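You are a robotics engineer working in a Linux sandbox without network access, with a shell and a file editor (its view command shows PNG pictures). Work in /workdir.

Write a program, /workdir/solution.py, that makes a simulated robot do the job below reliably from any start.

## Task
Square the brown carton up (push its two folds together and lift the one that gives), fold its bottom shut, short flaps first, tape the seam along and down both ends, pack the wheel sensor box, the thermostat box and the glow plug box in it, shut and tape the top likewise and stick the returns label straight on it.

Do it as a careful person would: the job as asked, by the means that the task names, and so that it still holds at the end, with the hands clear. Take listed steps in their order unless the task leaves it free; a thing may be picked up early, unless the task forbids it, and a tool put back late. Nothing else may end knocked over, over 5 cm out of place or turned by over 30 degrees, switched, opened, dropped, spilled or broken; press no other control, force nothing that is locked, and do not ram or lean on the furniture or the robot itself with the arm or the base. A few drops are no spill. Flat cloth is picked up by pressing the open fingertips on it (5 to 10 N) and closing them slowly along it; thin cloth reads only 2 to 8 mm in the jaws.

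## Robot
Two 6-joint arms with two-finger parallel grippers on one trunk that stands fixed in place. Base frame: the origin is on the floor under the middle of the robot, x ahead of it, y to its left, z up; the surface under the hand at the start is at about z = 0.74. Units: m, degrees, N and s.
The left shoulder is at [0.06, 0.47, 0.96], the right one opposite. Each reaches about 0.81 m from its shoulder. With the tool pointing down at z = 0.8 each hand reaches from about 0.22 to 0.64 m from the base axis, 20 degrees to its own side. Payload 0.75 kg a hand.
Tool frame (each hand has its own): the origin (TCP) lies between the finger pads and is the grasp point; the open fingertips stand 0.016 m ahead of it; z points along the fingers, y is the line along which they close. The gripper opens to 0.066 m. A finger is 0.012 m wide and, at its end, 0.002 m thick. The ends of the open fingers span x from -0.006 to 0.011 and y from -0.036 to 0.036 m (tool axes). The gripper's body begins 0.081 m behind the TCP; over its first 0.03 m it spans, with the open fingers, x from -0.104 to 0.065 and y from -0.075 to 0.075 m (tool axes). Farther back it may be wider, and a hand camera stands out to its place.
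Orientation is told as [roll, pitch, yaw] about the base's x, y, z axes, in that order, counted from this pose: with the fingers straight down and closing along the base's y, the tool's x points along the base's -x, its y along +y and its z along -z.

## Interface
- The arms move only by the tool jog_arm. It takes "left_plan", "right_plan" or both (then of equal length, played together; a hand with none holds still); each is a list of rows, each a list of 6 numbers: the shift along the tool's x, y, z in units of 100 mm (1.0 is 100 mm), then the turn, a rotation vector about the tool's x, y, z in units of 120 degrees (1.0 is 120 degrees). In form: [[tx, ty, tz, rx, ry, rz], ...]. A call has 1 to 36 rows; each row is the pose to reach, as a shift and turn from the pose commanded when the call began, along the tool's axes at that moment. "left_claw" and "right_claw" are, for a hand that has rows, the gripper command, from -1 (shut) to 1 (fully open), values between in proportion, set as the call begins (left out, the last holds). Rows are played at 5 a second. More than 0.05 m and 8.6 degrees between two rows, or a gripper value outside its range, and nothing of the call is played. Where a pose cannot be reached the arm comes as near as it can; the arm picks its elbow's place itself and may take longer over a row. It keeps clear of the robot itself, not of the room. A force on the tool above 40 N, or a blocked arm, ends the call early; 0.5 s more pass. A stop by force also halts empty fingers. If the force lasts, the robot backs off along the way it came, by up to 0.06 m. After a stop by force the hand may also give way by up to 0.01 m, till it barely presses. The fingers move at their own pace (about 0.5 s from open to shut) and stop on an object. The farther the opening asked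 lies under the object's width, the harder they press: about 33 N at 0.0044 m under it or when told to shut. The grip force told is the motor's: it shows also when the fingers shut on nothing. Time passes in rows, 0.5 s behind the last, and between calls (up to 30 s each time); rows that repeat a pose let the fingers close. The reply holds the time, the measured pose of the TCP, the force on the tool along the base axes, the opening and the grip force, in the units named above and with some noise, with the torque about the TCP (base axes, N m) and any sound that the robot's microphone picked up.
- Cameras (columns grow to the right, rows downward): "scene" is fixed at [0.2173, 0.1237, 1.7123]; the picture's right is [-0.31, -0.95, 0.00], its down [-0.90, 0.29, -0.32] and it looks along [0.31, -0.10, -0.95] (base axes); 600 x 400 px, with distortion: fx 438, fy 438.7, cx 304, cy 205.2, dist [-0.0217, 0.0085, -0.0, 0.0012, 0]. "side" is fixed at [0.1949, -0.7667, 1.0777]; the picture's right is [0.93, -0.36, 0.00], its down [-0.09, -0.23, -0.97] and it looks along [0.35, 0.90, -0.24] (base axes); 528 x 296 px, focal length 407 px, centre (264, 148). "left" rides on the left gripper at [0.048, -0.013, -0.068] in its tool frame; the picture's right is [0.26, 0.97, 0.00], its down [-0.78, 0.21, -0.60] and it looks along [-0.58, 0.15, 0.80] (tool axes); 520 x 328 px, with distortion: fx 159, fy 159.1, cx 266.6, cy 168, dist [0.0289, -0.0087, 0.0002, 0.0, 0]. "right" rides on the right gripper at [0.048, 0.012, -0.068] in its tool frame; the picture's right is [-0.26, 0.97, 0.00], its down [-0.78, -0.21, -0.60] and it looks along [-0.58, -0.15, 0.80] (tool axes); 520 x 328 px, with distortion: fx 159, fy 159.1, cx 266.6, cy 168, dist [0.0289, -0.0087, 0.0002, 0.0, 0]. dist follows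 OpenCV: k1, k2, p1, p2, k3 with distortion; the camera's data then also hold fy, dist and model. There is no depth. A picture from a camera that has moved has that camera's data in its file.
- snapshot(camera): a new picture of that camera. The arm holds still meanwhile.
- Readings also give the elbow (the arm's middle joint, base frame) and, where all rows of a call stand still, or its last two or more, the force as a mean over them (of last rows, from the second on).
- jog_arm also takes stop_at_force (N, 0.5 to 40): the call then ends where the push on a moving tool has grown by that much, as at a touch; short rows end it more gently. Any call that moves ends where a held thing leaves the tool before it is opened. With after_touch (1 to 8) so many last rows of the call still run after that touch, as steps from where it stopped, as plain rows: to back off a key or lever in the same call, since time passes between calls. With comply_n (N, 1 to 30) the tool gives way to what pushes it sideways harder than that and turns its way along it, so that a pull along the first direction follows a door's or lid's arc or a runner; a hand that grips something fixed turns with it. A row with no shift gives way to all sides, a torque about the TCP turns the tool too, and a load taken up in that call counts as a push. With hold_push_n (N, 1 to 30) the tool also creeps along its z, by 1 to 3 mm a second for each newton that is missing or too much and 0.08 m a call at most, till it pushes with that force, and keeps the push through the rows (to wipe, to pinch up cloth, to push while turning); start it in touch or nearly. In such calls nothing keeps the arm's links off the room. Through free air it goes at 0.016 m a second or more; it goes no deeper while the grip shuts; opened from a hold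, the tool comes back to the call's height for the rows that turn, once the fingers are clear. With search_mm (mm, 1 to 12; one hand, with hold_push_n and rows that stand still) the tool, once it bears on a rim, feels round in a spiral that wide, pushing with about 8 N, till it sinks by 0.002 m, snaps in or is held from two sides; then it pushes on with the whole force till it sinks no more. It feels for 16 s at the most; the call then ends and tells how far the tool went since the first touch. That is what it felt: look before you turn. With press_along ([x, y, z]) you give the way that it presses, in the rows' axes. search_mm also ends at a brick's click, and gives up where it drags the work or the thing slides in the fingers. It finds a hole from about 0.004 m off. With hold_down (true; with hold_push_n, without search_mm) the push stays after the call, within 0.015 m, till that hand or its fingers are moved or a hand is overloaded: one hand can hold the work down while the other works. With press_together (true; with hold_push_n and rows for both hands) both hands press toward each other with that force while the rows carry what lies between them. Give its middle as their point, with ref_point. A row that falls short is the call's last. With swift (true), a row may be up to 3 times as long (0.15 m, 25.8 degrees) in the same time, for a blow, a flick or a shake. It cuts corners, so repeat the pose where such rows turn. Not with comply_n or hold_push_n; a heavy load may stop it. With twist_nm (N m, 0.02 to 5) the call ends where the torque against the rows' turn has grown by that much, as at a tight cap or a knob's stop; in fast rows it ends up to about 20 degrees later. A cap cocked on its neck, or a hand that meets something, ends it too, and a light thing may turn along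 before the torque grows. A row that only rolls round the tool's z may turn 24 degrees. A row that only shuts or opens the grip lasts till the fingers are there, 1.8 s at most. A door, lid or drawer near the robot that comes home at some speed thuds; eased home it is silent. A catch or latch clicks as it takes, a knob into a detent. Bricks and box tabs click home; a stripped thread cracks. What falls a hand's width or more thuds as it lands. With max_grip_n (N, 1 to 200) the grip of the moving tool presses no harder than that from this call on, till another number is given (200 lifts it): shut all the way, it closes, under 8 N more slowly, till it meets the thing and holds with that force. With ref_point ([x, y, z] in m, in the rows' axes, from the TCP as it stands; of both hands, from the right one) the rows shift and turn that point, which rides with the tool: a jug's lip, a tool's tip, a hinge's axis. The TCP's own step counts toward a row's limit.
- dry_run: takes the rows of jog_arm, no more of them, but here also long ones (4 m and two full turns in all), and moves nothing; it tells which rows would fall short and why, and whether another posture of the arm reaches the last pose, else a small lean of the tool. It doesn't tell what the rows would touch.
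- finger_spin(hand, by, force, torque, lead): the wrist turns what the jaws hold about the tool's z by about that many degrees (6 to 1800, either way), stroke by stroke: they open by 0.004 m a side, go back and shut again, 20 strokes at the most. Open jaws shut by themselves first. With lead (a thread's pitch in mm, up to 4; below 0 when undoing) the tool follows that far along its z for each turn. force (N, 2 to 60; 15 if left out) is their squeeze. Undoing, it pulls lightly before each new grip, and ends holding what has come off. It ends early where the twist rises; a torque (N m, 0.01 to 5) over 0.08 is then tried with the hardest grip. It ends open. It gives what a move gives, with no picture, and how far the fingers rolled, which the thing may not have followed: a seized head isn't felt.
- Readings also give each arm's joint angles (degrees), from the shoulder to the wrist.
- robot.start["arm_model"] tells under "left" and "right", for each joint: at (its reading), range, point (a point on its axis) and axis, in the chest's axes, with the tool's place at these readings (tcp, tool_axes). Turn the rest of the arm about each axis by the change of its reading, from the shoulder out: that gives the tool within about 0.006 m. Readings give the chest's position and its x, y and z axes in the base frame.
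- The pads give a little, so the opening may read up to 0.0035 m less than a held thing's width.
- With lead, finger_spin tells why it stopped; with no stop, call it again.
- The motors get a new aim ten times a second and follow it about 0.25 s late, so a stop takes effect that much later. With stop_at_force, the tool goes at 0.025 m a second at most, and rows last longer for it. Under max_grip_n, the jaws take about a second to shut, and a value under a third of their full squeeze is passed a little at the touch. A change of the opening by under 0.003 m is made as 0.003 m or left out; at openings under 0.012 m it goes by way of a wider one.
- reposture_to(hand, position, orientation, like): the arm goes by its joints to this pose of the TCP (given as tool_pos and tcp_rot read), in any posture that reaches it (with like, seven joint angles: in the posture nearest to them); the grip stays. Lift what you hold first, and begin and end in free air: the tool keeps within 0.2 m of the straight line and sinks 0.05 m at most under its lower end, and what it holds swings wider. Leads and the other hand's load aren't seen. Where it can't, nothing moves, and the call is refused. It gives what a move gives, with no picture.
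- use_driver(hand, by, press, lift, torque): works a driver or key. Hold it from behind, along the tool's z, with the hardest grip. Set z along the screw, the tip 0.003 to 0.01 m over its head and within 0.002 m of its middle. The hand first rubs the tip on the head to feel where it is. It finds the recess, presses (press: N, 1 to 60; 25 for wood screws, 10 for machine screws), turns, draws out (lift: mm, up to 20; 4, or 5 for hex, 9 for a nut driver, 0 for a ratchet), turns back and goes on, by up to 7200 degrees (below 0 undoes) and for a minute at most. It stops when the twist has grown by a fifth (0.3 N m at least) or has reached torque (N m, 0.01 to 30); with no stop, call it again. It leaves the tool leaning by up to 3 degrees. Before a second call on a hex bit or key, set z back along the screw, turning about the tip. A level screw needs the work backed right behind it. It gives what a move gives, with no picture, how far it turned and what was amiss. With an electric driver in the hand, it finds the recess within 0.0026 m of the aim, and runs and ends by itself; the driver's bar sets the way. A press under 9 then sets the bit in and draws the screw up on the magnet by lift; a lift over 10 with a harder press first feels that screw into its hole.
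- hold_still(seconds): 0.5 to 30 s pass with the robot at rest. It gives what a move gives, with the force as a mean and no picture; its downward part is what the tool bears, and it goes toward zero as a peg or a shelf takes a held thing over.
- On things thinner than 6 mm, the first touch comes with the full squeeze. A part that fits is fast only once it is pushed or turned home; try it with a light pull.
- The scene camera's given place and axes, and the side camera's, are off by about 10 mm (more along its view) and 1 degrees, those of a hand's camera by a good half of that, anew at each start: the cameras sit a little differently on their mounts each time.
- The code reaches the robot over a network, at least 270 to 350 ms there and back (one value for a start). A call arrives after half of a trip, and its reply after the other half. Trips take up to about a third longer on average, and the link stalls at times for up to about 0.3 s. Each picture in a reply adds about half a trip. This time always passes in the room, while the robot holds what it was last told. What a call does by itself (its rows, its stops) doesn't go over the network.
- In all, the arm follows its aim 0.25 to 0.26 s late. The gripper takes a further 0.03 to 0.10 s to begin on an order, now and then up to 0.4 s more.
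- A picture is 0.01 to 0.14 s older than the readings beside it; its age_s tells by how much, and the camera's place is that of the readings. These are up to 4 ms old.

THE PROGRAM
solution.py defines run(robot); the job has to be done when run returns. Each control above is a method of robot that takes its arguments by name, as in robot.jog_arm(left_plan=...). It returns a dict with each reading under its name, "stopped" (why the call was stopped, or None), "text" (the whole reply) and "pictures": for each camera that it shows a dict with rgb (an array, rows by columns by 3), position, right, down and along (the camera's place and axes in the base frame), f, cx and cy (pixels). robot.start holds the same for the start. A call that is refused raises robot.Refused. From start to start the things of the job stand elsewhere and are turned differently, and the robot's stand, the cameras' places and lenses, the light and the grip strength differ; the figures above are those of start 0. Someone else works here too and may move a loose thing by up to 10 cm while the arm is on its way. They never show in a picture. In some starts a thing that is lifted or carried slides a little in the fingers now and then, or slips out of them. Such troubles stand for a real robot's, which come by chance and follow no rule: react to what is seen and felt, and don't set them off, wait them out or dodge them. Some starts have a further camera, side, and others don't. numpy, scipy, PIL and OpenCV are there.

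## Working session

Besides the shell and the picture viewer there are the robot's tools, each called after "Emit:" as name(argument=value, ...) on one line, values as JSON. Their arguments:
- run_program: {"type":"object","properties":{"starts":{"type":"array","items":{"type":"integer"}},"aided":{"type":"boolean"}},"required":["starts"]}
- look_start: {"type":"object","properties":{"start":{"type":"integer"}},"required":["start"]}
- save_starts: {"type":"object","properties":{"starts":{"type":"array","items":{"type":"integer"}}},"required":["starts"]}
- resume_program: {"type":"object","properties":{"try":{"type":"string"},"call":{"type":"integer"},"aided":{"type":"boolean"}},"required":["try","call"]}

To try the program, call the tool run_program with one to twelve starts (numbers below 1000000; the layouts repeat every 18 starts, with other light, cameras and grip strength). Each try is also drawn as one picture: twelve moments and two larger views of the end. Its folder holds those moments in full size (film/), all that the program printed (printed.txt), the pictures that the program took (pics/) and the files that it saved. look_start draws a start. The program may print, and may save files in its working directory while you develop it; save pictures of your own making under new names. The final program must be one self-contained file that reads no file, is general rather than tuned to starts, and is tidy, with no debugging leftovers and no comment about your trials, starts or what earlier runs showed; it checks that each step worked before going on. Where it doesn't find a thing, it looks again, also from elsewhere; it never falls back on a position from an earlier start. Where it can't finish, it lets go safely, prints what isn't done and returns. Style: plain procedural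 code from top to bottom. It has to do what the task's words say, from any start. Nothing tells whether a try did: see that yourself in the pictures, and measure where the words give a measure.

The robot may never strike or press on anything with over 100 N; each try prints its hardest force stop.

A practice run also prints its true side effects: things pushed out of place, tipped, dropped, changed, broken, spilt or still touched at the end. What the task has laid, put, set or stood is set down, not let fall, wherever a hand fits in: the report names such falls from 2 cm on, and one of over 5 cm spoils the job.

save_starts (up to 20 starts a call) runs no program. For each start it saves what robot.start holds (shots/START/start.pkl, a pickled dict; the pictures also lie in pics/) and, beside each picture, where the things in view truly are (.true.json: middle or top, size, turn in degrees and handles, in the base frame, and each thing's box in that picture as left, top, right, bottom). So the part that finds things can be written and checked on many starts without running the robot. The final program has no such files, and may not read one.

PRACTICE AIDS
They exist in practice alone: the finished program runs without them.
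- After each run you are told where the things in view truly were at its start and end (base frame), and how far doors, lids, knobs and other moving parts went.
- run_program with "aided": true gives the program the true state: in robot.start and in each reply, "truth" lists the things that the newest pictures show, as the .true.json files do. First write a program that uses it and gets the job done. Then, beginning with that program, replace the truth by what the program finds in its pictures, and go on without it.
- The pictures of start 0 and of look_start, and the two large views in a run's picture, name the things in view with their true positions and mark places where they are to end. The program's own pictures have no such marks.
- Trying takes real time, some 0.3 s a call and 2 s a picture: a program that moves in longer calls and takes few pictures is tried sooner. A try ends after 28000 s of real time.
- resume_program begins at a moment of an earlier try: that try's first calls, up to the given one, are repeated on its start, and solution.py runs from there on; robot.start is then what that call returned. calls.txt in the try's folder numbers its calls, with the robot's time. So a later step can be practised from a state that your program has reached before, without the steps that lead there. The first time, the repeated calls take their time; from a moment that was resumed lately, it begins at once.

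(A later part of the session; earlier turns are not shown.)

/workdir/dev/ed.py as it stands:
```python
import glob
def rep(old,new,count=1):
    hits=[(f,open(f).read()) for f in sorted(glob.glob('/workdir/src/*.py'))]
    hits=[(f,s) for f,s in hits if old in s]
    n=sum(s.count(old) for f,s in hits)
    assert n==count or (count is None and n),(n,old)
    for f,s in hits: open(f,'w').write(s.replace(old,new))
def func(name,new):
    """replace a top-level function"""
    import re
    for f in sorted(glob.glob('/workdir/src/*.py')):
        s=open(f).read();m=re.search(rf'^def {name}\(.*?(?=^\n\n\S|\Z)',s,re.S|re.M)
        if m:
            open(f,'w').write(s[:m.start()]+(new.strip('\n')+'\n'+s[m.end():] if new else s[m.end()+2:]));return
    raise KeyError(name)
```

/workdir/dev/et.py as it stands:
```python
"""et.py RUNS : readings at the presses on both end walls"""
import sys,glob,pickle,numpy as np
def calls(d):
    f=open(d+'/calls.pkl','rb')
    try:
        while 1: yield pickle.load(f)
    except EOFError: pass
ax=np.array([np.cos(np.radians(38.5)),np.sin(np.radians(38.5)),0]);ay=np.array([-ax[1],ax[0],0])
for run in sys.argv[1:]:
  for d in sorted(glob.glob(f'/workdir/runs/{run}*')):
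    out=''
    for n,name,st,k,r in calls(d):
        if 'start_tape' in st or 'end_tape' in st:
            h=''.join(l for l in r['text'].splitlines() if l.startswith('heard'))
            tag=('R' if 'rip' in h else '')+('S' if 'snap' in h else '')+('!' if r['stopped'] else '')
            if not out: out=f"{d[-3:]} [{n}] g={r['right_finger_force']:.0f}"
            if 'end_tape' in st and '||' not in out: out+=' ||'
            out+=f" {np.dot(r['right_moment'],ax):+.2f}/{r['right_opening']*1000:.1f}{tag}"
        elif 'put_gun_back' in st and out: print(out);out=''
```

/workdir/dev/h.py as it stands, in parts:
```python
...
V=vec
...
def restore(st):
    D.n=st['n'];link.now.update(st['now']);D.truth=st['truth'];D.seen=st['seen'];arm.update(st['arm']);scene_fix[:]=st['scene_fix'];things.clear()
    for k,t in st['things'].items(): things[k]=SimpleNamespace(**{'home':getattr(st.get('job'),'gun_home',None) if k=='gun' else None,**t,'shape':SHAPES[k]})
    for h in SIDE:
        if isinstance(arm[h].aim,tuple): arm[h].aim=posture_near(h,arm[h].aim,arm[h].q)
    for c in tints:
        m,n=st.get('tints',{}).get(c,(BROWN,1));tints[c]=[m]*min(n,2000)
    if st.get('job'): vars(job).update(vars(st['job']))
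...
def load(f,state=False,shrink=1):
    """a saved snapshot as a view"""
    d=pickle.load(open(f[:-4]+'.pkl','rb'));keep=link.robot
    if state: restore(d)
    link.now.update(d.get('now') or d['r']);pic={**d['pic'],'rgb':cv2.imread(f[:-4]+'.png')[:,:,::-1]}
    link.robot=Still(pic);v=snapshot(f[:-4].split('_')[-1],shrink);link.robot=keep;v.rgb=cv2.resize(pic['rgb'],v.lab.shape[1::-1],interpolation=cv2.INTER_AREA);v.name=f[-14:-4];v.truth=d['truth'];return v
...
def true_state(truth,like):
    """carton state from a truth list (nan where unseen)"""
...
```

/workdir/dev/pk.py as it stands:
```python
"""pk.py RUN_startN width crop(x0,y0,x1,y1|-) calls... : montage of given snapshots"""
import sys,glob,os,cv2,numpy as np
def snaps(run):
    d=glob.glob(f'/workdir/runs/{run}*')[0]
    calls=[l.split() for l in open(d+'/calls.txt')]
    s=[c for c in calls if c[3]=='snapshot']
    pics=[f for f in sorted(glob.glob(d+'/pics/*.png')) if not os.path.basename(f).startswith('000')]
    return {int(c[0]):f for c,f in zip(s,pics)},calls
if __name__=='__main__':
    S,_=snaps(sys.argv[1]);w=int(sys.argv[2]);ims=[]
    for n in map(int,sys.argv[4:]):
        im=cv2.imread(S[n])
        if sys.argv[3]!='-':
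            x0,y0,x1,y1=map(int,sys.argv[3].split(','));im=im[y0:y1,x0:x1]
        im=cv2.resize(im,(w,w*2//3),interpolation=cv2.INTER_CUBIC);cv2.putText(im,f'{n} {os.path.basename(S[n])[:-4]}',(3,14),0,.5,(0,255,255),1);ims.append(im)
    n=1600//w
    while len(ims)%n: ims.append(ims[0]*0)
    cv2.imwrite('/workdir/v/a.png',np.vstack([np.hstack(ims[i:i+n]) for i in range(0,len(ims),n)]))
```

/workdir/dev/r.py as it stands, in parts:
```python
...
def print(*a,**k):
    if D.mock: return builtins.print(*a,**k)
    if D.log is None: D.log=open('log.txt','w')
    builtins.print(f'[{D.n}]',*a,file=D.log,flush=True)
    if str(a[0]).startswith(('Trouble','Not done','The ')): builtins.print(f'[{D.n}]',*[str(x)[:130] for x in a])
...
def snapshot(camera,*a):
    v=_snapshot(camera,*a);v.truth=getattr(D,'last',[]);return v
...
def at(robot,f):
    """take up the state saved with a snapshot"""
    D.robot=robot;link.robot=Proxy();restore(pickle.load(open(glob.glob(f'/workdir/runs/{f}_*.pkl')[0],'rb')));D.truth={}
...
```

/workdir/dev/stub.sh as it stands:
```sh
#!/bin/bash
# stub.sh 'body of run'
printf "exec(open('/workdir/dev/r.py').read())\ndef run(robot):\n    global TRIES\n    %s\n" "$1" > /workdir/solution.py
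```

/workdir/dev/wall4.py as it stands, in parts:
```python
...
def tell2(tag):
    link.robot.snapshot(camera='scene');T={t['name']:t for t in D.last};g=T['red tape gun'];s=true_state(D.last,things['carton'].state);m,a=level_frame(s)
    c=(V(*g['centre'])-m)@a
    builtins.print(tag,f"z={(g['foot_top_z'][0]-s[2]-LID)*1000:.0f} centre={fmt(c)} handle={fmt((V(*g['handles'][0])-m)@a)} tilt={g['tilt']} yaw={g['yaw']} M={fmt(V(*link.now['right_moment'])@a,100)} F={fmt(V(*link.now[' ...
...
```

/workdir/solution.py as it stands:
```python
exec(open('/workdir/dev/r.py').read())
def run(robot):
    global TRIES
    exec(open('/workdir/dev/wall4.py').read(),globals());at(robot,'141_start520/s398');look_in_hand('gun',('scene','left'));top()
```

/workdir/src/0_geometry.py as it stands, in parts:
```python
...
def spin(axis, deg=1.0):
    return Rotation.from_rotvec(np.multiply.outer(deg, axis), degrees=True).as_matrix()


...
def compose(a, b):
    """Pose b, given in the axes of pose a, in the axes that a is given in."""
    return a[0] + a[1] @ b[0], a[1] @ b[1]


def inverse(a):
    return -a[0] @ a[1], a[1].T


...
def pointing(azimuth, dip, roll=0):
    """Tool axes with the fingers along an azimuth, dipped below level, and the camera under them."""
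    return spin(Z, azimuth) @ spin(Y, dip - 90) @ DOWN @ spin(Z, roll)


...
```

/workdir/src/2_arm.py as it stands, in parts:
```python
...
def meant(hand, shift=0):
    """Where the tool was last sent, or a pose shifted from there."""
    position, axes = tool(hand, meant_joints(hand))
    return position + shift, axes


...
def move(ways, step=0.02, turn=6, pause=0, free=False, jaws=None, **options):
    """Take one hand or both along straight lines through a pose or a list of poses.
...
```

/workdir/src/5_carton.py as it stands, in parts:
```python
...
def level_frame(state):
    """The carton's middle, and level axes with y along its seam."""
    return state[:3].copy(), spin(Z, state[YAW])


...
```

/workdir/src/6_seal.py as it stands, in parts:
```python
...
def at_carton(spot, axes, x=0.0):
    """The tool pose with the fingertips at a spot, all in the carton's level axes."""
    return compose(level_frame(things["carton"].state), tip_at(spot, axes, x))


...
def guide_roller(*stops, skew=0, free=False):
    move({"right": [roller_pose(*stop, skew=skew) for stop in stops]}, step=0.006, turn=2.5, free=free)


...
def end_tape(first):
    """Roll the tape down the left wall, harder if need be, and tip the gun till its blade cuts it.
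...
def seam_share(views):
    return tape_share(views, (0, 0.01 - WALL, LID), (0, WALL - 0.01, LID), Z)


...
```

Emit:
resume_program(try="141_start520", call=398, aided=true)

```text
start 520: the program ran to its end; ended at 1093 s after 23 calls; force stops 0; side effects: returns carton front top is still touched; returns gun is still touched; picture: runs/144_start520/film.png
truly, at the start (base frame, m): brown carton middle [0.48, 0.065, 0.742], turned -90.0 degrees; wheel sensor box middle [0.377, 0.229, 0.758], turned 0.0 degrees; brown carton inside top [0.435, 0.065, 0.828], turned -90.0 degrees; thermostat box middle [0.437, 0.324, 0.76], turned -152.0 degrees; glow plug box middle [0.59, 0.281, 0.754], turned -174.0 degrees; returns label middle [0.405, -0.33, 0.815], turned -90.0 degrees; brown carton left bottom flap middle [0.39, 0.1, 0.749], turned to 0.0 degrees (shut 90.0, open 0.0); brown carton left wall middle [0.48, 0.1, 0.749], turned to 2.0 degrees (shut 90.0, open 0.0); brown carton back bottom flap middle [0.386, -0.105, 0.752], turned to 0.0 degrees (shut 90.0, open 0.0); brown carton front bottom flap middle [0.386, 0.065, 0.742], turned to 0.0 degrees (shut 90.0, open 0.0); brown carton left top flap middle [0.57, 0.1, 0.749], turned to 0.0 degrees (shut 90.0, open 0.0); brown carton back wall middle [0.48, -0.105, 0.752], turned to 178.0 degrees (shut 90.0, open 0.0); brown carton front top flap middle [0.574, 0.065, 0.742], turned to 0.0 degrees (shut 90.0, open 0.0); label feeder middle [0.431, -0.33, 0.777], turned -90.0 degrees; brown carton back top flap middle [0.574, -0.105, 0.752], turned to 0.0 degrees (shut 90.0, open 0.0); brown carton right top flap middle [0.57, -0.14, 0.745], turned to -0.0 degrees (shut 90.0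, open 0.0)
truly, at the end (base frame, m): brown carton middle [0.494, 0.001, 0.792], turned -52.0 degrees; returns label middle [0.405, -0.33, 0.815], turned -90.0 degrees; brown carton front top flap middle [0.459, -0.026, 0.843], turned to 90.3 degrees (shut 90.0, open 0.0); red tape gun middle [0.339, 0.053, 1.002], turned -61.0 degrees; brown carton left top flap middle [0.38, 0.008, 0.837], turned to 92.7 degrees (shut 90.0, open 0.0); brown carton left wall middle [0.352, 0.041, 0.792], turned to 87.9 degrees (shut 90.0, open 0.0); brown carton back top flap middle [0.394, -0.084, 0.843], turned to 90.3 degrees (shut 90.0, open 0.0); brown carton front bottom flap middle [0.459, -0.026, 0.742], turned to 90.0 degrees (shut 90.0, open 0.0); brown carton right top flap middle [0.474, -0.118, 0.839], turned to 90.5 degrees (shut 90.0, open 0.0); brown carton back bottom flap middle [0.394, -0.084, 0.742], turned to 90.0 degrees (shut 90.0, open 0.0); brown carton back wall middle [0.36, -0.11, 0.792], turned to 92.1 degrees (shut 90.0, open 0.0); brown carton right bottom flap middle [0.474, -0.118, 0.745], turned to 89.7 degrees (shut 90.0, open 0.0); brown carton right wall middle [0.501, -0.151, 0.792], turned to 87.9 degrees (shut 90.0, open 0.0); label feeder middle [0.431, -0.33, 0.777], turned -90.0 degrees; carton leaflet middle [0.849, -0.04, 0.873], turned -90.0 degrees
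truly, parts that move: brown carton left bottom flap turns from 90 (shut) to 0 (open) degrees: 0 at the start, 0 to 93.5 on the way, 89.7 at the end; brown carton left wall turns from 90 (shut) to 0 (open) degrees: 2 at the start, 2 to 87.9 on the way, 87.9 at the end; brown carton back bottom flap turns from 90 (shut) to 0 (open) degrees: 0 at the start, 0 to 90.3 on the way, 90 at the end; brown carton front bottom flap turns from 90 (shut) to 0 (open) degrees: 0 at the start, 0 to 90.3 on the way, 90 at the end; brown carton left top flap turns from 90 (shut) to 0 (open) degrees: 0 at the start, 0 to 92.7 on the way, 92.7 at the end; brown carton back wall turns from 90 (shut) to 0 (open) degrees: 178 at the start, 92.1 to 178 on the way, 92.1 at the end; brown carton front top flap turns from 90 (shut) to 0 (open) degrees: 0 at the start, -0.8 to 90.3 on the way, 90.3 at the end; brown carton back top flap turns from 90 (shut) to 0 (open) degrees: 0 at the start, -3.2 to 90.3 on the way, 90.3 at the end
over z=-1 centre=(1,-150,210) handle=(2,-125,302) tilt=90 yaw=-57.0 M=(9,-20,8) F=(9,-1,-7) 
on z=-1 centre=(2,-149,210) handle=(1,-123,302) tilt=90 yaw=-49.0 M=(22,41,-5) F=(2,-1,9) heard: rip
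-70 z=-1 centre=(-2,-103,211) handle=(-1,-73,302) tilt=90 yaw=-55.0 M=(3,9,3) F=(-7,-1,2) heard: rip
-30 z=-1 centre=(1,-58,212) handle=(2,-25,302) tilt=90 yaw=-52.0 M=(-10,13,4) F=(-7,-4,6) heard: rip, rip
0.02 z=-2 centre=(1,-6,213) handle=(1,29,302) tilt=90 yaw=-55.0 M=(-12,6,9) F=(-5,-4,4) heard: rip
0.07 z=-2 centre=(1,46,213) handle=(1,79,302) tilt=89 yaw=-55.0 M=(-9,5,8) F=(-5,-5,5) heard: rip, rip
0.1237 z=-11 centre=(-2,105,203) handle=(1,137,292) tilt=88 yaw=-62.0 M=(43,1,13) F=(-6,-2,-1) heard: rip
off z=-9 centre=(-4,139,210) handle=(1,186,292) tilt=87 yaw=-61.0 M=(18,12,20) F=(-7,-6,-2) 
1.0
```

```bash
cd /workdir && cat >> dev/wall4.py <<'E'
def gun_from(robot,f,g):
    at(robot,g);s=things['gun'].state.copy();at(robot,f);things['gun'].state[:]=s
def top0(f=15):
    def steadying_pose(height):
        return at_carton(vec(0.07, 0.06, LID + height), pointing(-152, 48), 0.006)
    link.heard=''
    guide_roller((-WALL, 0.003, -75, 92, 0.003), (-WALL, 0, -40, 88, 0.005), (0.012 - WALL, 0, 0, 85, 0.004),(0.014 - WALL, 0, 0, 85, 0, f),(-0.03, 0, 0, 80, 0, f));tell2(-30)
    move({"left": meant("left", Z * 0.03)}, free=True)
    move({"left": steadying_pose(0.02)}, jaws=0)
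    move({"left": steadying_pose(-0.012)}, step=0.005)
    for y in (WALL,): guide_roller((y, 0, 0, 78, 0, f));tell2(y)
    guide_roller((WALL, 0, 45, 75), (WALL, 0, 60, 70, 0.004), free=True);tell2('off')
    builtins.print(seam_share([snapshot('scene')]))
E
dev/stub.sh "exec(open('/workdir/dev/wall4.py').read(),globals());gun_from(robot,'141_start520/s398','141_start520/s405');top0()"
```

```text
(no output)
```

Emit:
resume_program(try="141_start520", call=398, aided=true)

```text
start 520: the program ran to its end; ended at 1083 s after 10 calls; force stops 0; side effects: returns carton front top is still touched; returns gun is still touched; picture: runs/145_start520/film.png
truly, at the start (base frame, m): brown carton middle [0.48, 0.065, 0.742], turned -90.0 degrees; wheel sensor box middle [0.377, 0.229, 0.758], turned 0.0 degrees; brown carton inside top [0.435, 0.065, 0.828], turned -90.0 degrees; thermostat box middle [0.437, 0.324, 0.76], turned -152.0 degrees; glow plug box middle [0.59, 0.281, 0.754], turned -174.0 degrees; returns label middle [0.405, -0.33, 0.815], turned -90.0 degrees; brown carton left bottom flap middle [0.39, 0.1, 0.749], turned to 0.0 degrees (shut 90.0, open 0.0); brown carton left wall middle [0.48, 0.1, 0.749], turned to 2.0 degrees (shut 90.0, open 0.0); brown carton back bottom flap middle [0.386, -0.105, 0.752], turned to 0.0 degrees (shut 90.0, open 0.0); brown carton front bottom flap middle [0.386, 0.065, 0.742], turned to 0.0 degrees (shut 90.0, open 0.0); brown carton left top flap middle [0.57, 0.1, 0.749], turned to 0.0 degrees (shut 90.0, open 0.0); brown carton back wall middle [0.48, -0.105, 0.752], turned to 178.0 degrees (shut 90.0, open 0.0); brown carton front top flap middle [0.574, 0.065, 0.742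], turned to 0.0 degrees (shut 90.0, open 0.0); label feeder middle [0.431, -0.33, 0.777], turned -90.0 degrees; brown carton back top flap middle [0.574, -0.105, 0.752], turned to 0.0 degrees (shut 90.0, open 0.0); brown carton right top flap middle [0.57, -0.14, 0.745], turned to -0.0 degrees (shut 90.0, open 0.0)
truly, at the end (base frame, m): brown carton middle [0.494, 0.001, 0.792], turned -52.0 degrees; returns label middle [0.405, -0.33, 0.815], turned -90.0 degrees; brown carton front top flap middle [0.459, -0.026, 0.843], turned to 90.3 degrees (shut 90.0, open 0.0); red tape gun middle [0.344, 0.05, 0.997], turned -74.0 degrees; brown carton left top flap middle [0.38, 0.008, 0.837], turned to 92.7 degrees (shut 90.0, open 0.0); brown carton left wall middle [0.352, 0.042, 0.792], turned to 87.9 degrees (shut 90.0, open 0.0); brown carton back top flap middle [0.394, -0.084, 0.843], turned to 90.3 degrees (shut 90.0, open 0.0); brown carton right top flap middle [0.474, -0.118, 0.839], turned to 90.8 degrees (shut 90.0, open 0.0); brown carton back wall middle [0.36, -0.11, 0.792], turned to 92.1 degrees (shut 90.0, open 0.0); brown carton right wall middle [0.501, -0.151, 0.792], turned to 87.9 degrees (shut 90.0, open 0.0); label feeder middle [0.431, -0.33, 0.777], turned -90.0 degrees; carton leaflet middle [0.849, -0.04, 0.873], turned -90.0 degrees
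truly, parts that move: brown carton left bottom flap turns from 90 (shut) to 0 (open) degrees: 0 at the start, 0 to 0 on the way, 0 at the end; brown carton left wall turns from 90 (shut) to 0 (open) degrees: 2 at the start, 2 to 87.9 on the way, 87.9 at the end; brown carton back bottom flap turns from 90 (shut) to 0 (open) degrees: 0 at the start, 0 to 0 on the way, 0 at the end; brown carton front bottom flap turns from 90 (shut) to 0 (open) degrees: 0 at the start, 0 to 0 on the way, 0 at the end; brown carton left top flap turns from 90 (shut) to 0 (open) degrees: 0 at the start, 0 to 92.7 on the way, 92.7 at the end; brown carton back wall turns from 90 (shut) to 0 (open) degrees: 178 at the start, 92.1 to 178 on the way, 92.1 at the end; brown carton front top flap turns from 90 (shut) to 0 (open) degrees: 0 at the start, 0 to 90.4 on the way, 90.3 at the end; brown carton back top flap turns from 90 (shut) to 0 (open) degrees: 0 at the start, 0 to 90.3 on the way, 90.3 at the end
-30 z=-3 centre=(4,-62,213) handle=(10,-27,302) tilt=86 yaw=-71.0 M=(-23,20,5) F=(-6,-3,8) heard: rip, rip, rip
0.1237 z=-3 centre=(2,97,214) handle=(9,134,301) tilt=86 yaw=-71.0 M=(-21,15,16) F=(-5,-5,6) heard: rip, rip, rip, rip
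off z=-14 centre=(-2,133,205) handle=(9,180,287) tilt=83 yaw=-74.0 M=(19,7,23) F=(-7,-7,-3) 
1.0
```

```bash
cd /workdir && cat >> dev/wall4.py <<'E'
_rp=roller_pose
def leaning(lean,dx=0,steer=0):
    global roller_pose
    def roller_pose(y,z,*a,skew=0):
        p=_rp(y,z,*a,skew=skew);spot=compose(level_frame(things["carton"].state),(vec(0,y,LID+z),np.eye(3)))
        return compose(compose(spot,(X*dx,spin(Z,steer)@spin(Y,-lean))),compose(inverse(spot),p))
E
dev/stub.sh "exec(open('/workdir/dev/wall4.py').read(),globals());at(robot,'141_start520/s398');look_in_hand('gun',('scene','left'));leaning(3);top0()"
```

```text
(no output)
```

Emit:
resume_program(try="141_start520", call=398, aided=true)

```text
start 520: the program ran to its end; ended at 1085 s after 13 calls; force stops 0; side effects: returns carton front top is still touched; returns gun is still touched; picture: runs/146_start520/film.png
truly, at the start (base frame, m): brown carton middle [0.48, 0.065, 0.742], turned -90.0 degrees; wheel sensor box middle [0.377, 0.229, 0.758], turned 0.0 degrees; brown carton inside top [0.435, 0.065, 0.828], turned -90.0 degrees; thermostat box middle [0.437, 0.324, 0.76], turned -152.0 degrees; glow plug box middle [0.59, 0.281, 0.754], turned -174.0 degrees; returns label middle [0.405, -0.33, 0.815], turned -90.0 degrees; brown carton left bottom flap middle [0.39, 0.1, 0.749], turned to 0.0 degrees (shut 90.0, open 0.0); brown carton left wall middle [0.48, 0.1, 0.749], turned to 2.0 degrees (shut 90.0, open 0.0); brown carton back bottom flap middle [0.386, -0.105, 0.752], turned to 0.0 degrees (shut 90.0, open 0.0); brown carton front bottom flap middle [0.386, 0.065, 0.742], turned to 0.0 degrees (shut 90.0, open 0.0); brown carton left top flap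 middle [0.57, 0.1, 0.749], turned to 0.0 degrees (shut 90.0, open 0.0); brown carton back wall middle [0.48, -0.105, 0.752], turned to 178.0 degrees (shut 90.0, open 0.0); brown carton front top flap middle [0.574, 0.065, 0.742], turned to 0.0 degrees (shut 90.0, open 0.0); label feeder middle [0.431, -0.33, 0.777], turned -90.0 degrees; brown carton back top flap middle [0.574, -0.105, 0.752], turned to 0.0 degrees (shut 90.0, open 0.0); brown carton right top flap middle [0.57, -0.14, 0.745], turned to -0.0 degrees (shut 90.0, open 0.0)
truly, at the end (base frame, m): brown carton middle [0.494, 0.001, 0.792], turned -52.0 degrees; returns label middle [0.405, -0.33, 0.815], turned -90.0 degrees; brown carton front top flap middle [0.46, -0.026, 0.843], turned to 90.3 degrees (shut 90.0, open 0.0); red tape gun middle [0.335, 0.046, 1.0], turned -52.0 degrees; brown carton left top flap middle [0.38, 0.008, 0.837], turned to 92.7 degrees (shut 90.0, open 0.0); brown carton left wall middle [0.352, 0.041, 0.792], turned to 87.9 degrees (shut 90.0, open 0.0); brown carton back top flap middle [0.394, -0.084, 0.843], turned to 90.3 degrees (shut 90.0, open 0.0); brown carton right top flap middle [0.474, -0.118, 0.839], turned to 90.0 degrees (shut 90.0, open 0.0); brown carton back wall middle [0.36, -0.11, 0.792], turned to 92.1 degrees (shut 90.0, open 0.0); brown carton right wall middle [0.501, -0.151, 0.792], turned to 87.9 degrees (shut 90.0, open 0.0); label feeder middle [0.431, -0.33, 0.777], turned -90.0 degrees; carton leaflet middle [0.849, -0.04, 0.873], turned -90.0 degrees
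truly, parts that move: brown carton left bottom flap turns from 90 (shut) to 0 (open) degrees: 0 at the start, 0 to 0 on the way, 0 at the end; brown carton left wall turns from 90 (shut) to 0 (open) degrees: 2 at the start, 2 to 87.9 on the way, 87.9 at the end; brown carton back bottom flap turns from 90 (shut) to 0 (open) degrees: 0 at the start, 0 to 0 on the way, 0 at the end; brown carton front bottom flap turns from 90 (shut) to 0 (open) degrees: 0 at the start, 0 to 0 on the way, 0 at the end; brown carton left top flap turns from 90 (shut) to 0 (open) degrees: 0 at the start, 0 to 92.7 on the way, 92.7 at the end; brown carton back wall turns from 90 (shut) to 0 (open) degrees: 178 at the start, 92.1 to 178 on the way, 92.1 at the end; brown carton front top flap turns from 90 (shut) to 0 (open) degrees: 0 at the start, 0 to 90.3 on the way, 90.3 at the end; brown carton back top flap turns from 90 (shut) to 0 (open) degrees: 0 at the start, 0 to 90.3 on the way, 90.3 at the end
-30 z=-2 centre=(-7,-60,213) handle=(-11,-26,302) tilt=93 yaw=-34.0 M=(-19,33,6) F=(-6,-3,8) heard: rip, rip, rip
0.1237 z=-14 centre=(-10,107,200) handle=(-12,139,289) tilt=91 yaw=-45.0 M=(43,-21,-7) F=(-6,-3,-2) heard: rip, rip, rip, rip
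off z=-9 centre=(-11,136,208) handle=(-11,182,291) tilt=90 yaw=-52.0 M=(17,14,16) F=(-7,-6,-2) 
1.0
```

```bash
cd /workdir && python3 - <<'E'
exec(open('/workdir/dev/h.py').read())
import glob,re
# lateral place of the roller at the in-hand looks, from the truth
def roller_x(f):
    d=pickle.load(open(f,'rb'));restore(d);T={t['name']:t for t in d['truth']}
    if 'red tape gun' not in T: return None
    g=T['red tape gun'];s=true_state(d['truth'],things['carton'].state);m,a=level_frame(s)
    c=(V(*g['centre'])-m)@a;h=(V(*g['handles'][0])-m)@a
    return c[0]+(c[2]-.064)*sin(g['tilt']-90),g['tilt']
R=[]
for d in sorted(glob.glob('runs/1*/log.txt')):
    if int(d[5:8])>141: continue
    ns=[int(n) for n in re.findall(r'\[(\d+)\] in hand gun',open(d).read())]
    for n in ns:
        f=f'{d[:-8]}/s{n:03d}_scene.pkl'
        if os.path.exists(f):
            try: r=roller_x(f)
            except Exception as e: r=None
            if r and np.isfinite(r[0]): R.append((round(r[0]*1000),r[1],d[5:17],n))
R.sort();print(len(R),np.percentile([r[0] for r in R],[5,25,50,75,95]));print(R[:8],R[-4:]);print([r for r in R if r[1]>=90])
E
dev/stub.sh "exec(open('/workdir/dev/wall4.py').read(),globals());at(robot,'141_start520/s398');look_in_hand('gun',('scene','left'));leaning(2,-.012);top0()"
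```

```text
119 [-16.  -11.   -9.   -6.5  -0.9]
[(-18, 86, '118_start295', 176), (-18, 86, '133_start509', 191), (-17, 87, '130_start324', 177), (-17, 87, '130_start328', 177), (-16, 87, '113_start281', 198), (-16, 87, '130_start400', 179), (-16, 87, '141_start603', 173), (-15, 87, '126_start311', 174)] [(2, 90, '130_start400', 429), (5, 91, '141_start520', 406), (13, 96, '126_start317', 198), (14, 94, '113_start268', 176)]
[(-9, 90, '118_start294', 175), (-9, 90, '130_start327', 177), (-6, 90, '130_start403', 176), (-5, 90, '141_start600', 198), (-4, 90, '141_start512', 176), (-3, 90, '113_start273', 427), (-2, 90, '141_start600', 463), (-1, 90, '130_start403', 458), (0, 90, '113_start268', 285), (0, 90, '132_start509', 279), (2, 90, '130_start400', 429), (5, 91, '141_start520', 406), (13, 96, '126_start317', 198), (14, 94, '113_start268', 176)]
```

Emit:
resume_program(try="141_start520", call=398, aided=true)

```text
start 520: the program ran to its end; ended at 1086 s after 13 calls; force stops 0; side effects: returns carton front top is still touched; returns gun is still touched; picture: runs/147_start520/film.png
truly, at the start (base frame, m): brown carton middle [0.48, 0.065, 0.742], turned -90.0 degrees; wheel sensor box middle [0.377, 0.229, 0.758], turned 0.0 degrees; brown carton inside top [0.435, 0.065, 0.828], turned -90.0 degrees; thermostat box middle [0.437, 0.324, 0.76], turned -152.0 degrees; glow plug box middle [0.59, 0.281, 0.754], turned -174.0 degrees; returns label middle [0.405, -0.33, 0.815], turned -90.0 degrees; brown carton left bottom flap middle [0.39, 0.1, 0.749], turned to 0.0 degrees (shut 90.0, open 0.0); brown carton left wall middle [0.48, 0.1, 0.749], turned to 2.0 degrees (shut 90.0, open 0.0); brown carton back bottom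 flap middle [0.386, -0.105, 0.752], turned to 0.0 degrees (shut 90.0, open 0.0); brown carton front bottom flap middle [0.386, 0.065, 0.742], turned to 0.0 degrees (shut 90.0, open 0.0); brown carton left top flap middle [0.57, 0.1, 0.749], turned to 0.0 degrees (shut 90.0, open 0.0); brown carton back wall middle [0.48, -0.105, 0.752], turned to 178.0 degrees (shut 90.0, open 0.0); brown carton front top flap middle [0.574, 0.065, 0.742], turned to 0.0 degrees (shut 90.0, open 0.0); label feeder middle [0.431, -0.33, 0.777], turned -90.0 degrees; brown carton back top flap middle [0.574, -0.105, 0.752], turned to 0.0 degrees (shut 90.0, open 0.0); brown carton right top flap middle [0.57, -0.14, 0.745], turned to -0.0 degrees (shut 90.0, open 0.0)
truly, at the end (base frame, m): brown carton middle [0.494, 0.0, 0.792], turned -52.0 degrees; returns label middle [0.405, -0.33, 0.815], turned -90.0 degrees; brown carton front top flap middle [0.46, -0.026, 0.843], turned to 90.3 degrees (shut 90.0, open 0.0); red tape gun middle [0.327, 0.04, 1.0], turned -58.0 degrees; brown carton left top flap middle [0.38, 0.008, 0.837], turned to 92.7 degrees (shut 90.0, open 0.0); brown carton left wall middle [0.352, 0.041, 0.792], turned to 87.9 degrees (shut 90.0, open 0.0); brown carton back top flap middle [0.394, -0.084, 0.843], turned to 90.3 degrees (shut 90.0, open 0.0); brown carton right top flap middle [0.474, -0.118, 0.839], turned to 90.0 degrees (shut 90.0, open 0.0); brown carton back wall middle [0.36, -0.111, 0.792], turned to 92.1 degrees (shut 90.0, open 0.0); brown carton right wall middle [0.501, -0.151, 0.792], turned to 87.9 degrees (shut 90.0, open 0.0); label feeder middle [0.431, -0.33, 0.777], turned -90.0 degrees; carton leaflet middle [0.849, -0.04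, 0.873], turned -90.0 degrees
truly, parts that move: brown carton left bottom flap turns from 90 (shut) to 0 (open) degrees: 0 at the start, 0 to 0 on the way, 0 at the end; brown carton left wall turns from 90 (shut) to 0 (open) degrees: 2 at the start, 2 to 87.9 on the way, 87.9 at the end; brown carton back bottom flap turns from 90 (shut) to 0 (open) degrees: 0 at the start, 0 to 0 on the way, 0 at the end; brown carton front bottom flap turns from 90 (shut) to 0 (open) degrees: 0 at the start, 0 to 0 on the way, 0 at the end; brown carton left top flap turns from 90 (shut) to 0 (open) degrees: 0 at the start, 0 to 92.7 on the way, 92.7 at the end; brown carton back wall turns from 90 (shut) to 0 (open) degrees: 178 at the start, 92.1 to 178 on the way, 92.1 at the end; brown carton front top flap turns from 90 (shut) to 0 (open) degrees: 0 at the start, 0 to 90.3 on the way, 90.3 at the end; brown carton back top flap turns from 90 (shut) to 0 (open) degrees: 0 at the start, 0 to 90.3 on the way, 90.3 at the end
-30 z=-2 centre=(-15,-60,213) handle=(-19,-25,302) tilt=92 yaw=-39.0 M=(-20,30,7) F=(-5,-3,8) heard: rip, rip, rip
0.1237 z=-13 centre=(-21,107,201) handle=(-19,138,290) tilt=89 yaw=-59.0 M=(44,-18,-5) F=(-6,-3,-2) heard: rip, rip, rip
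off z=-10 centre=(-21,136,208) handle=(-17,183,291) tilt=88 yaw=-58.0 M=(12,12,17) F=(-7,-6,-2) 
1.0
```

```bash
cd /workdir && python3 dev/pk.py 141_start520 533 230,160,430,320 406 424 >/dev/null; cp v/a.png v/b.png; python3 dev/pk.py 140_start512 533 - 396 402 403 401 410 411; python3 -c "
import cv2,numpy as np
cv2.imwrite('v/a.png',np.vstack([cv2.imread('v/b.png'),cv2.imread('v/a.png')]))"; dev/stub.sh "exec(open('/workdir/dev/wall4.py').read(),globals());at(robot,'141_start520/s398');look_in_hand('gun',('scene','left'));leaning(4,.012);top0()"
```

```text
(no output)
```

Emit:
resume_program(try="141_start520", call=398, aided=true)

```text
start 520: the program ran to its end; ended at 1085 s after 13 calls; force stops 0; side effects: returns carton front top is still touched; returns gun is still touched; picture: runs/148_start520/film.png
truly, at the start (base frame, m): brown carton middle [0.48, 0.065, 0.742], turned -90.0 degrees; wheel sensor box middle [0.377, 0.229, 0.758], turned 0.0 degrees; brown carton inside top [0.435, 0.065, 0.828], turned -90.0 degrees; thermostat box middle [0.437, 0.324, 0.76], turned -152.0 degrees; glow plug box middle [0.59, 0.281, 0.754], turned -174.0 degrees; returns label middle [0.405, -0.33, 0.815], turned -90.0 degrees; brown carton left bottom flap middle [0.39, 0.1, 0.749], turned to 0.0 degrees (shut 90.0, open 0.0); brown carton left wall middle [0.48, 0.1, 0.749], turned to 2.0 degrees (shut 90.0, open 0.0); brown carton back bottom flap middle [0.386, -0.105, 0.752], turned to 0.0 degrees (shut 90.0, open 0.0); brown carton front bottom flap middle [0.386, 0.065, 0.742], turned to 0.0 degrees (shut 90.0, open 0.0); brown carton left top flap middle [0.57, 0.1, 0.749], turned to 0.0 degrees (shut 90.0,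 open 0.0); brown carton back wall middle [0.48, -0.105, 0.752], turned to 178.0 degrees (shut 90.0, open 0.0); brown carton front top flap middle [0.574, 0.065, 0.742], turned to 0.0 degrees (shut 90.0, open 0.0); label feeder middle [0.431, -0.33, 0.777], turned -90.0 degrees; brown carton back top flap middle [0.574, -0.105, 0.752], turned to 0.0 degrees (shut 90.0, open 0.0); brown carton right top flap middle [0.57, -0.14, 0.745], turned to -0.0 degrees (shut 90.0, open 0.0)
truly, at the end (base frame, m): brown carton middle [0.494, 0.001, 0.792], turned -52.0 degrees; returns label middle [0.405, -0.33, 0.815], turned -90.0 degrees; brown carton front top flap middle [0.46, -0.026, 0.843], turned to 90.3 degrees (shut 90.0, open 0.0); red tape gun middle [0.342, 0.052, 0.999], turned -49.0 degrees; brown carton left top flap middle [0.38, 0.008, 0.837], turned to 92.7 degrees (shut 90.0, open 0.0); brown carton left wall middle [0.352, 0.041, 0.792], turned to 87.9 degrees (shut 90.0, open 0.0); brown carton back top flap middle [0.394, -0.084, 0.843], turned to 90.3 degrees (shut 90.0, open 0.0); brown carton right top flap middle [0.474, -0.118, 0.839], turned to 90.6 degrees (shut 90.0, open 0.0); brown carton back wall middle [0.36, -0.11, 0.792], turned to 92.1 degrees (shut 90.0, open 0.0); brown carton right wall middle [0.501, -0.151, 0.792], turned to 87.9 degrees (shut 90.0, open 0.0); label feeder middle [0.431, -0.33, 0.777], turned -90.0 degrees; carton leaflet middle [0.849, -0.04, 0.873], turned -90.0 degrees
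truly, parts that move: brown carton left bottom flap turns from 90 (shut) to 0 (open) degrees: 0 at the start, 0 to 0 on the way, 0 at the end; brown carton left wall turns from 90 (shut) to 0 (open) degrees: 2 at the start, 2 to 87.9 on the way, 87.9 at the end; brown carton back bottom flap turns from 90 (shut) to 0 (open) degrees: 0 at the start, 0 to 0 on the way, 0 at the end; brown carton front bottom flap turns from 90 (shut) to 0 (open) degrees: 0 at the start, 0 to 0 on the way, 0 at the end; brown carton left top flap turns from 90 (shut) to 0 (open) degrees: 0 at the start, 0 to 92.7 on the way, 92.7 at the end; brown carton back wall turns from 90 (shut) to 0 (open) degrees: 178 at the start, 92.1 to 178 on the way, 92.1 at the end; brown carton front top flap turns from 90 (shut) to 0 (open) degrees: 0 at the start, 0 to 90.3 on the way, 90.3 at the end; brown carton back top flap turns from 90 (shut) to 0 (open) degrees: 0 at the start, 0 to 90.3 on the way, 90.3 at the end
-30 z=-3 centre=(3,-59,213) handle=(-2,-25,302) tilt=94 yaw=-30.0 M=(-17,12,6) F=(-5,-3,7) heard: rip, rip, rip
0.1237 z=-13 centre=(1,107,201) handle=(-4,139,291) tilt=92 yaw=-37.0 M=(49,-20,-9) F=(-5,-2,-2) heard: rip, rip, rip, rip
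off z=-11 centre=(-2,136,207) handle=(-4,183,290) tilt=91 yaw=-49.0 M=(19,15,10) F=(-7,-7,-3) 
1.0
```

View /workdir/v/a.png

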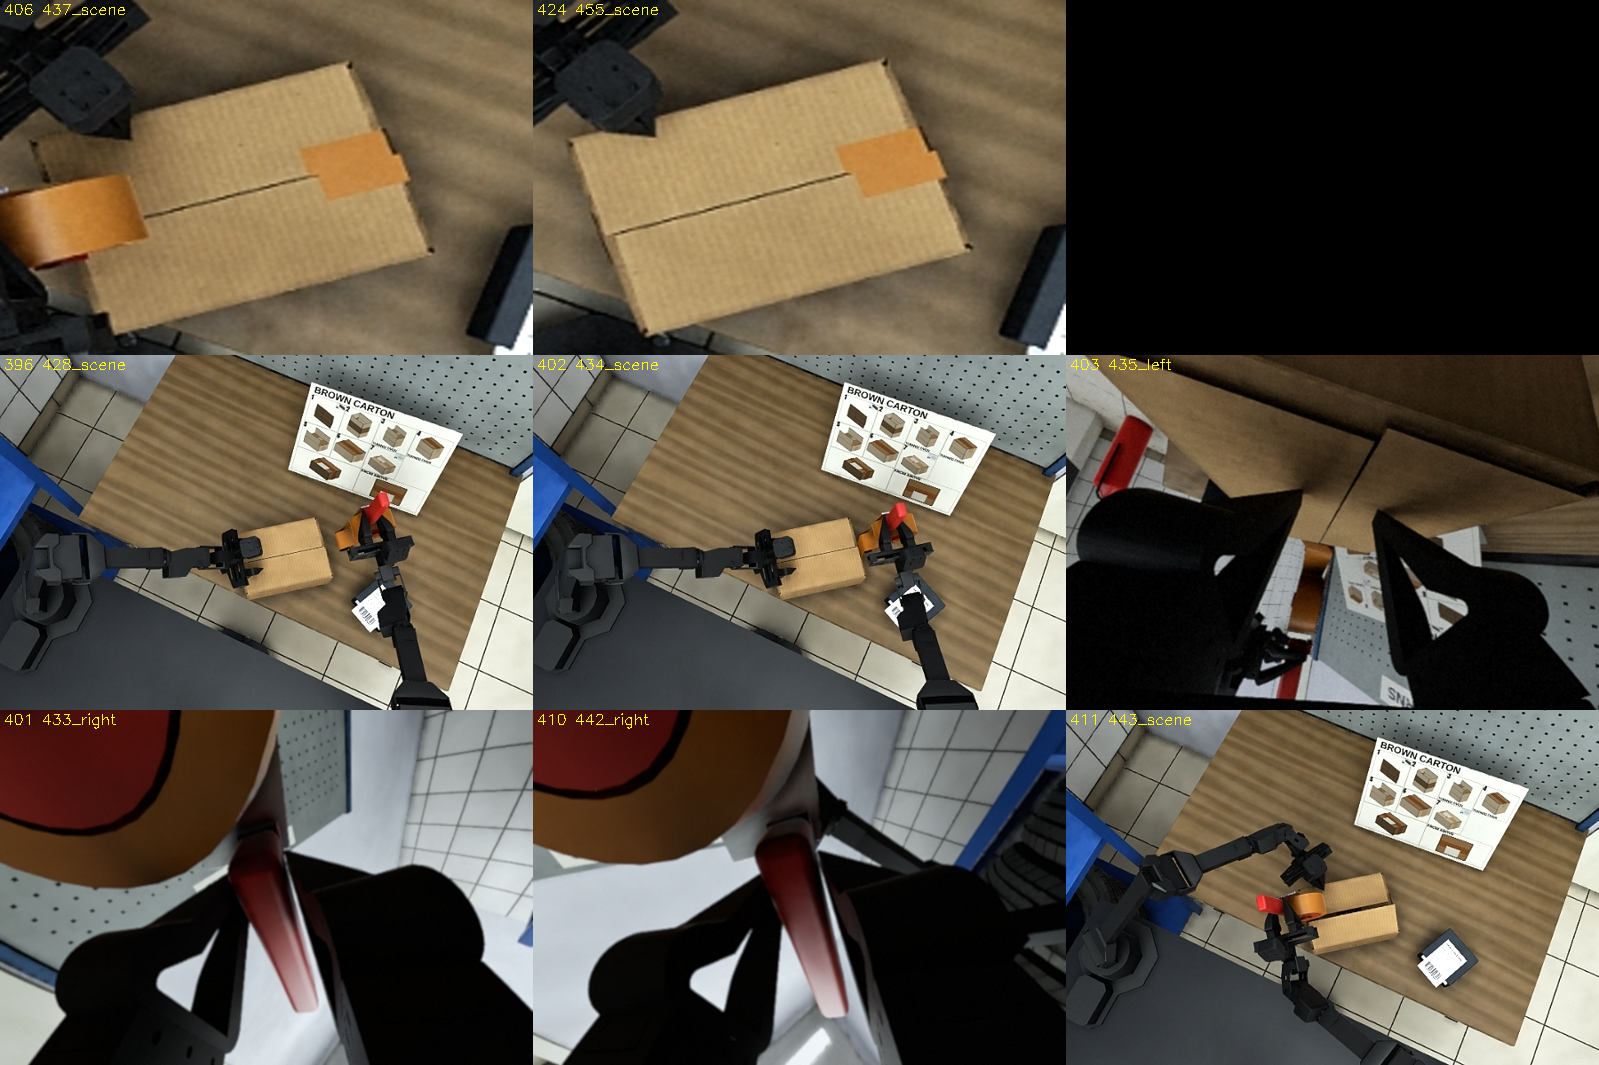

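```bash
cd /workdir && sed -i "s|^    out=''|    out=''\n    if not glob.glob(d+'/calls.pkl'): continue|" dev/et.py && python3 dev/et.py 09 1 2>/dev/null | awk '{print $1,$3}' | sort -u -k1,1 | sort -k2 | grep -v -E "g=3[0-3]" | tr '\n' ' '; python3 dev/et.py 118_start285 118_start294 113_start281 118_start286 118_start293 126_start312
```

```text
220 g=21 285 g=21 294 g=21 320 g=21 212 g=22 217 g=22 264 g=22 281 g=22 204 g=23 242 g=23 286 g=23 401 g=23 203 g=24 231 g=24 315 g=24 245 g=25 263 g=25 303 g=25 324 g=25 328 g=25 400 g=25 237 g=26 255 g=26 261 g=26 277 g=26 308 g=26 311 g=26 321 g=26 326 g=26 601 g=26 221 g=27 293 g=27 322 g=27 254 g=28 268 g=28 278 g=28 200 g=29 295 g=34 285 [184] g=21 +0.02/22.0 -0.74/27.2R || +0.36/21.7 +0.96/27.0R +0.68/27.0 +0.71/27.0 +0.69/27.0S +0.23/24.8 +0.19/23.0
285 [444] g=20 +0.02/22.0 -0.65/27.2R || +0.38/20.8 +1.03/25.5 +0.79/25.7 +0.27/24.0S +0.42/23.8 +1.16/27.0 +1.00/27.0 +0.26/24.3 +0.40/24.0 +1.00/27.2R +0.98/27.2 +0.94/27.2 +1.05/27.5 +1.05/27.5S +0.21/21.5 +0.13/21.3
285 [551] g=21 +0.08/22.0 -0.80/27.0R || +0.30/22.0 +0.83/27.0R +0.78/27.0 +0.81/27.0 +0.88/27.0S +0.24/24.5 +0.20/23.8
294 [162] g=21 +0.01/22.0 -0.84/26.9R || +0.34/21.7 +0.78/26.2R +0.67/26.2 +0.70/26.2 +0.68/26.2S +0.26/24.1 +0.17/24.1
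294 [389] g=21 +0.04/22.0 -0.93/26.9R || +0.31/21.7 +0.67/26.9R +0.57/26.9RS +0.72/26.9 +0.67/26.9S +0.19/25.2 +0.15/24.5
281 [185] g=22 +0.02/21.9 -0.95/27.1R || +0.37/21.7 +0.90/26.6R +0.62/26.6 +0.78/26.6 +0.69/26.7S +0.22/24.8 +0.07/23.7
281 [411] g=22 +0.03/21.9 -0.92/26.8R || +0.35/21.7 +0.92/26.7R +0.64/26.8RS +0.77/26.8 +0.82/26.8S +0.21/24.6 +0.13/23.7
286 [164] g=23 +0.03/21.8 -0.95/26.3R || +0.33/21.8 +0.78/25.5R +0.56/25.5 +0.67/25.5 +0.71/25.5S +0.16/25.5 +0.15/24.7
286 [420] g=23 +0.07/21.8 -0.91/26.0R || +0.29/21.8 +0.92/26.0R +0.73/26.0 +0.87/26.0 +0.77/26.0S +0.20/25.2 +0.15/24.2
293 [161] g=27 +0.05/21.8 -0.87/25.2R || +0.35/21.8 +0.86/24.8 +0.78/24.8 +0.27/25.2S +0.27/24.8 +0.77/25.5R +0.65/25.5 +0.73/25.5 +0.81/25.5S +0.25/24.1 +0.22/23.7
293 [258] g=27 +0.04/21.8 -0.81/25.5R || +0.29/21.8 +0.77/24.4R +0.64/24.8 +0.59/24.8 +0.74/24.8S +0.23/24.1 +0.20/23.3
293 [503] g=27 +0.05/21.8 -0.93/24.8R || +0.33/21.8 +0.97/24.4R +0.79/24.8R +0.81/24.8 +0.82/24.8S +0.17/24.1 +0.19/22.9
312 [186] g=33 +0.04/21.8 -1.00/24.0R || +0.36/21.8 -0.45/22.0R -0.40/21.8 -0.16/21.8 +0.15/21.8 +0.50/22.0 +0.55/22.2S +0.22/21.8 +0.20/21.8
312 [281] g=33 +0.06/21.8 -0.94/23.5R || +0.32/21.8 +0.73/23.1R +0.66/23.1 +0.50/23.1 +0.69/23.1S +0.21/23.1 +0.15/22.9
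312 [523] g=33 +0.10/21.8 -0.97/23.8R || +0.33/21.8 +0.85/22.7R +0.79/22.7 +0.78/22.7 +0.89/22.9 +0.93/23.1S +0.18/23.1 +0.15/22.7
```

```bash
cd /workdir && python3 - <<'E'
import sys;sys.path.insert(0,'/workdir/dev')
from ed import rep
rep("for z in (high, low)])","for z in (high - 0.007, low)])")
rep("    end_tape(0.9 * pry)\n","    end_tape(max(pry - 4.5, 2))\n")
rep("""    The gun is skewed at least so far that the stretched arm can lift it again.
""","""    The gun is skewed at least so far that the stretched arm can lift it again. The twist comes on as the roller
    sinks, since it lifts the roller toward the edge where the carton gives way.
""")
E
dev/stub.sh 'go(robot,last=12,tries=4)'
```

```text
(no output)
```

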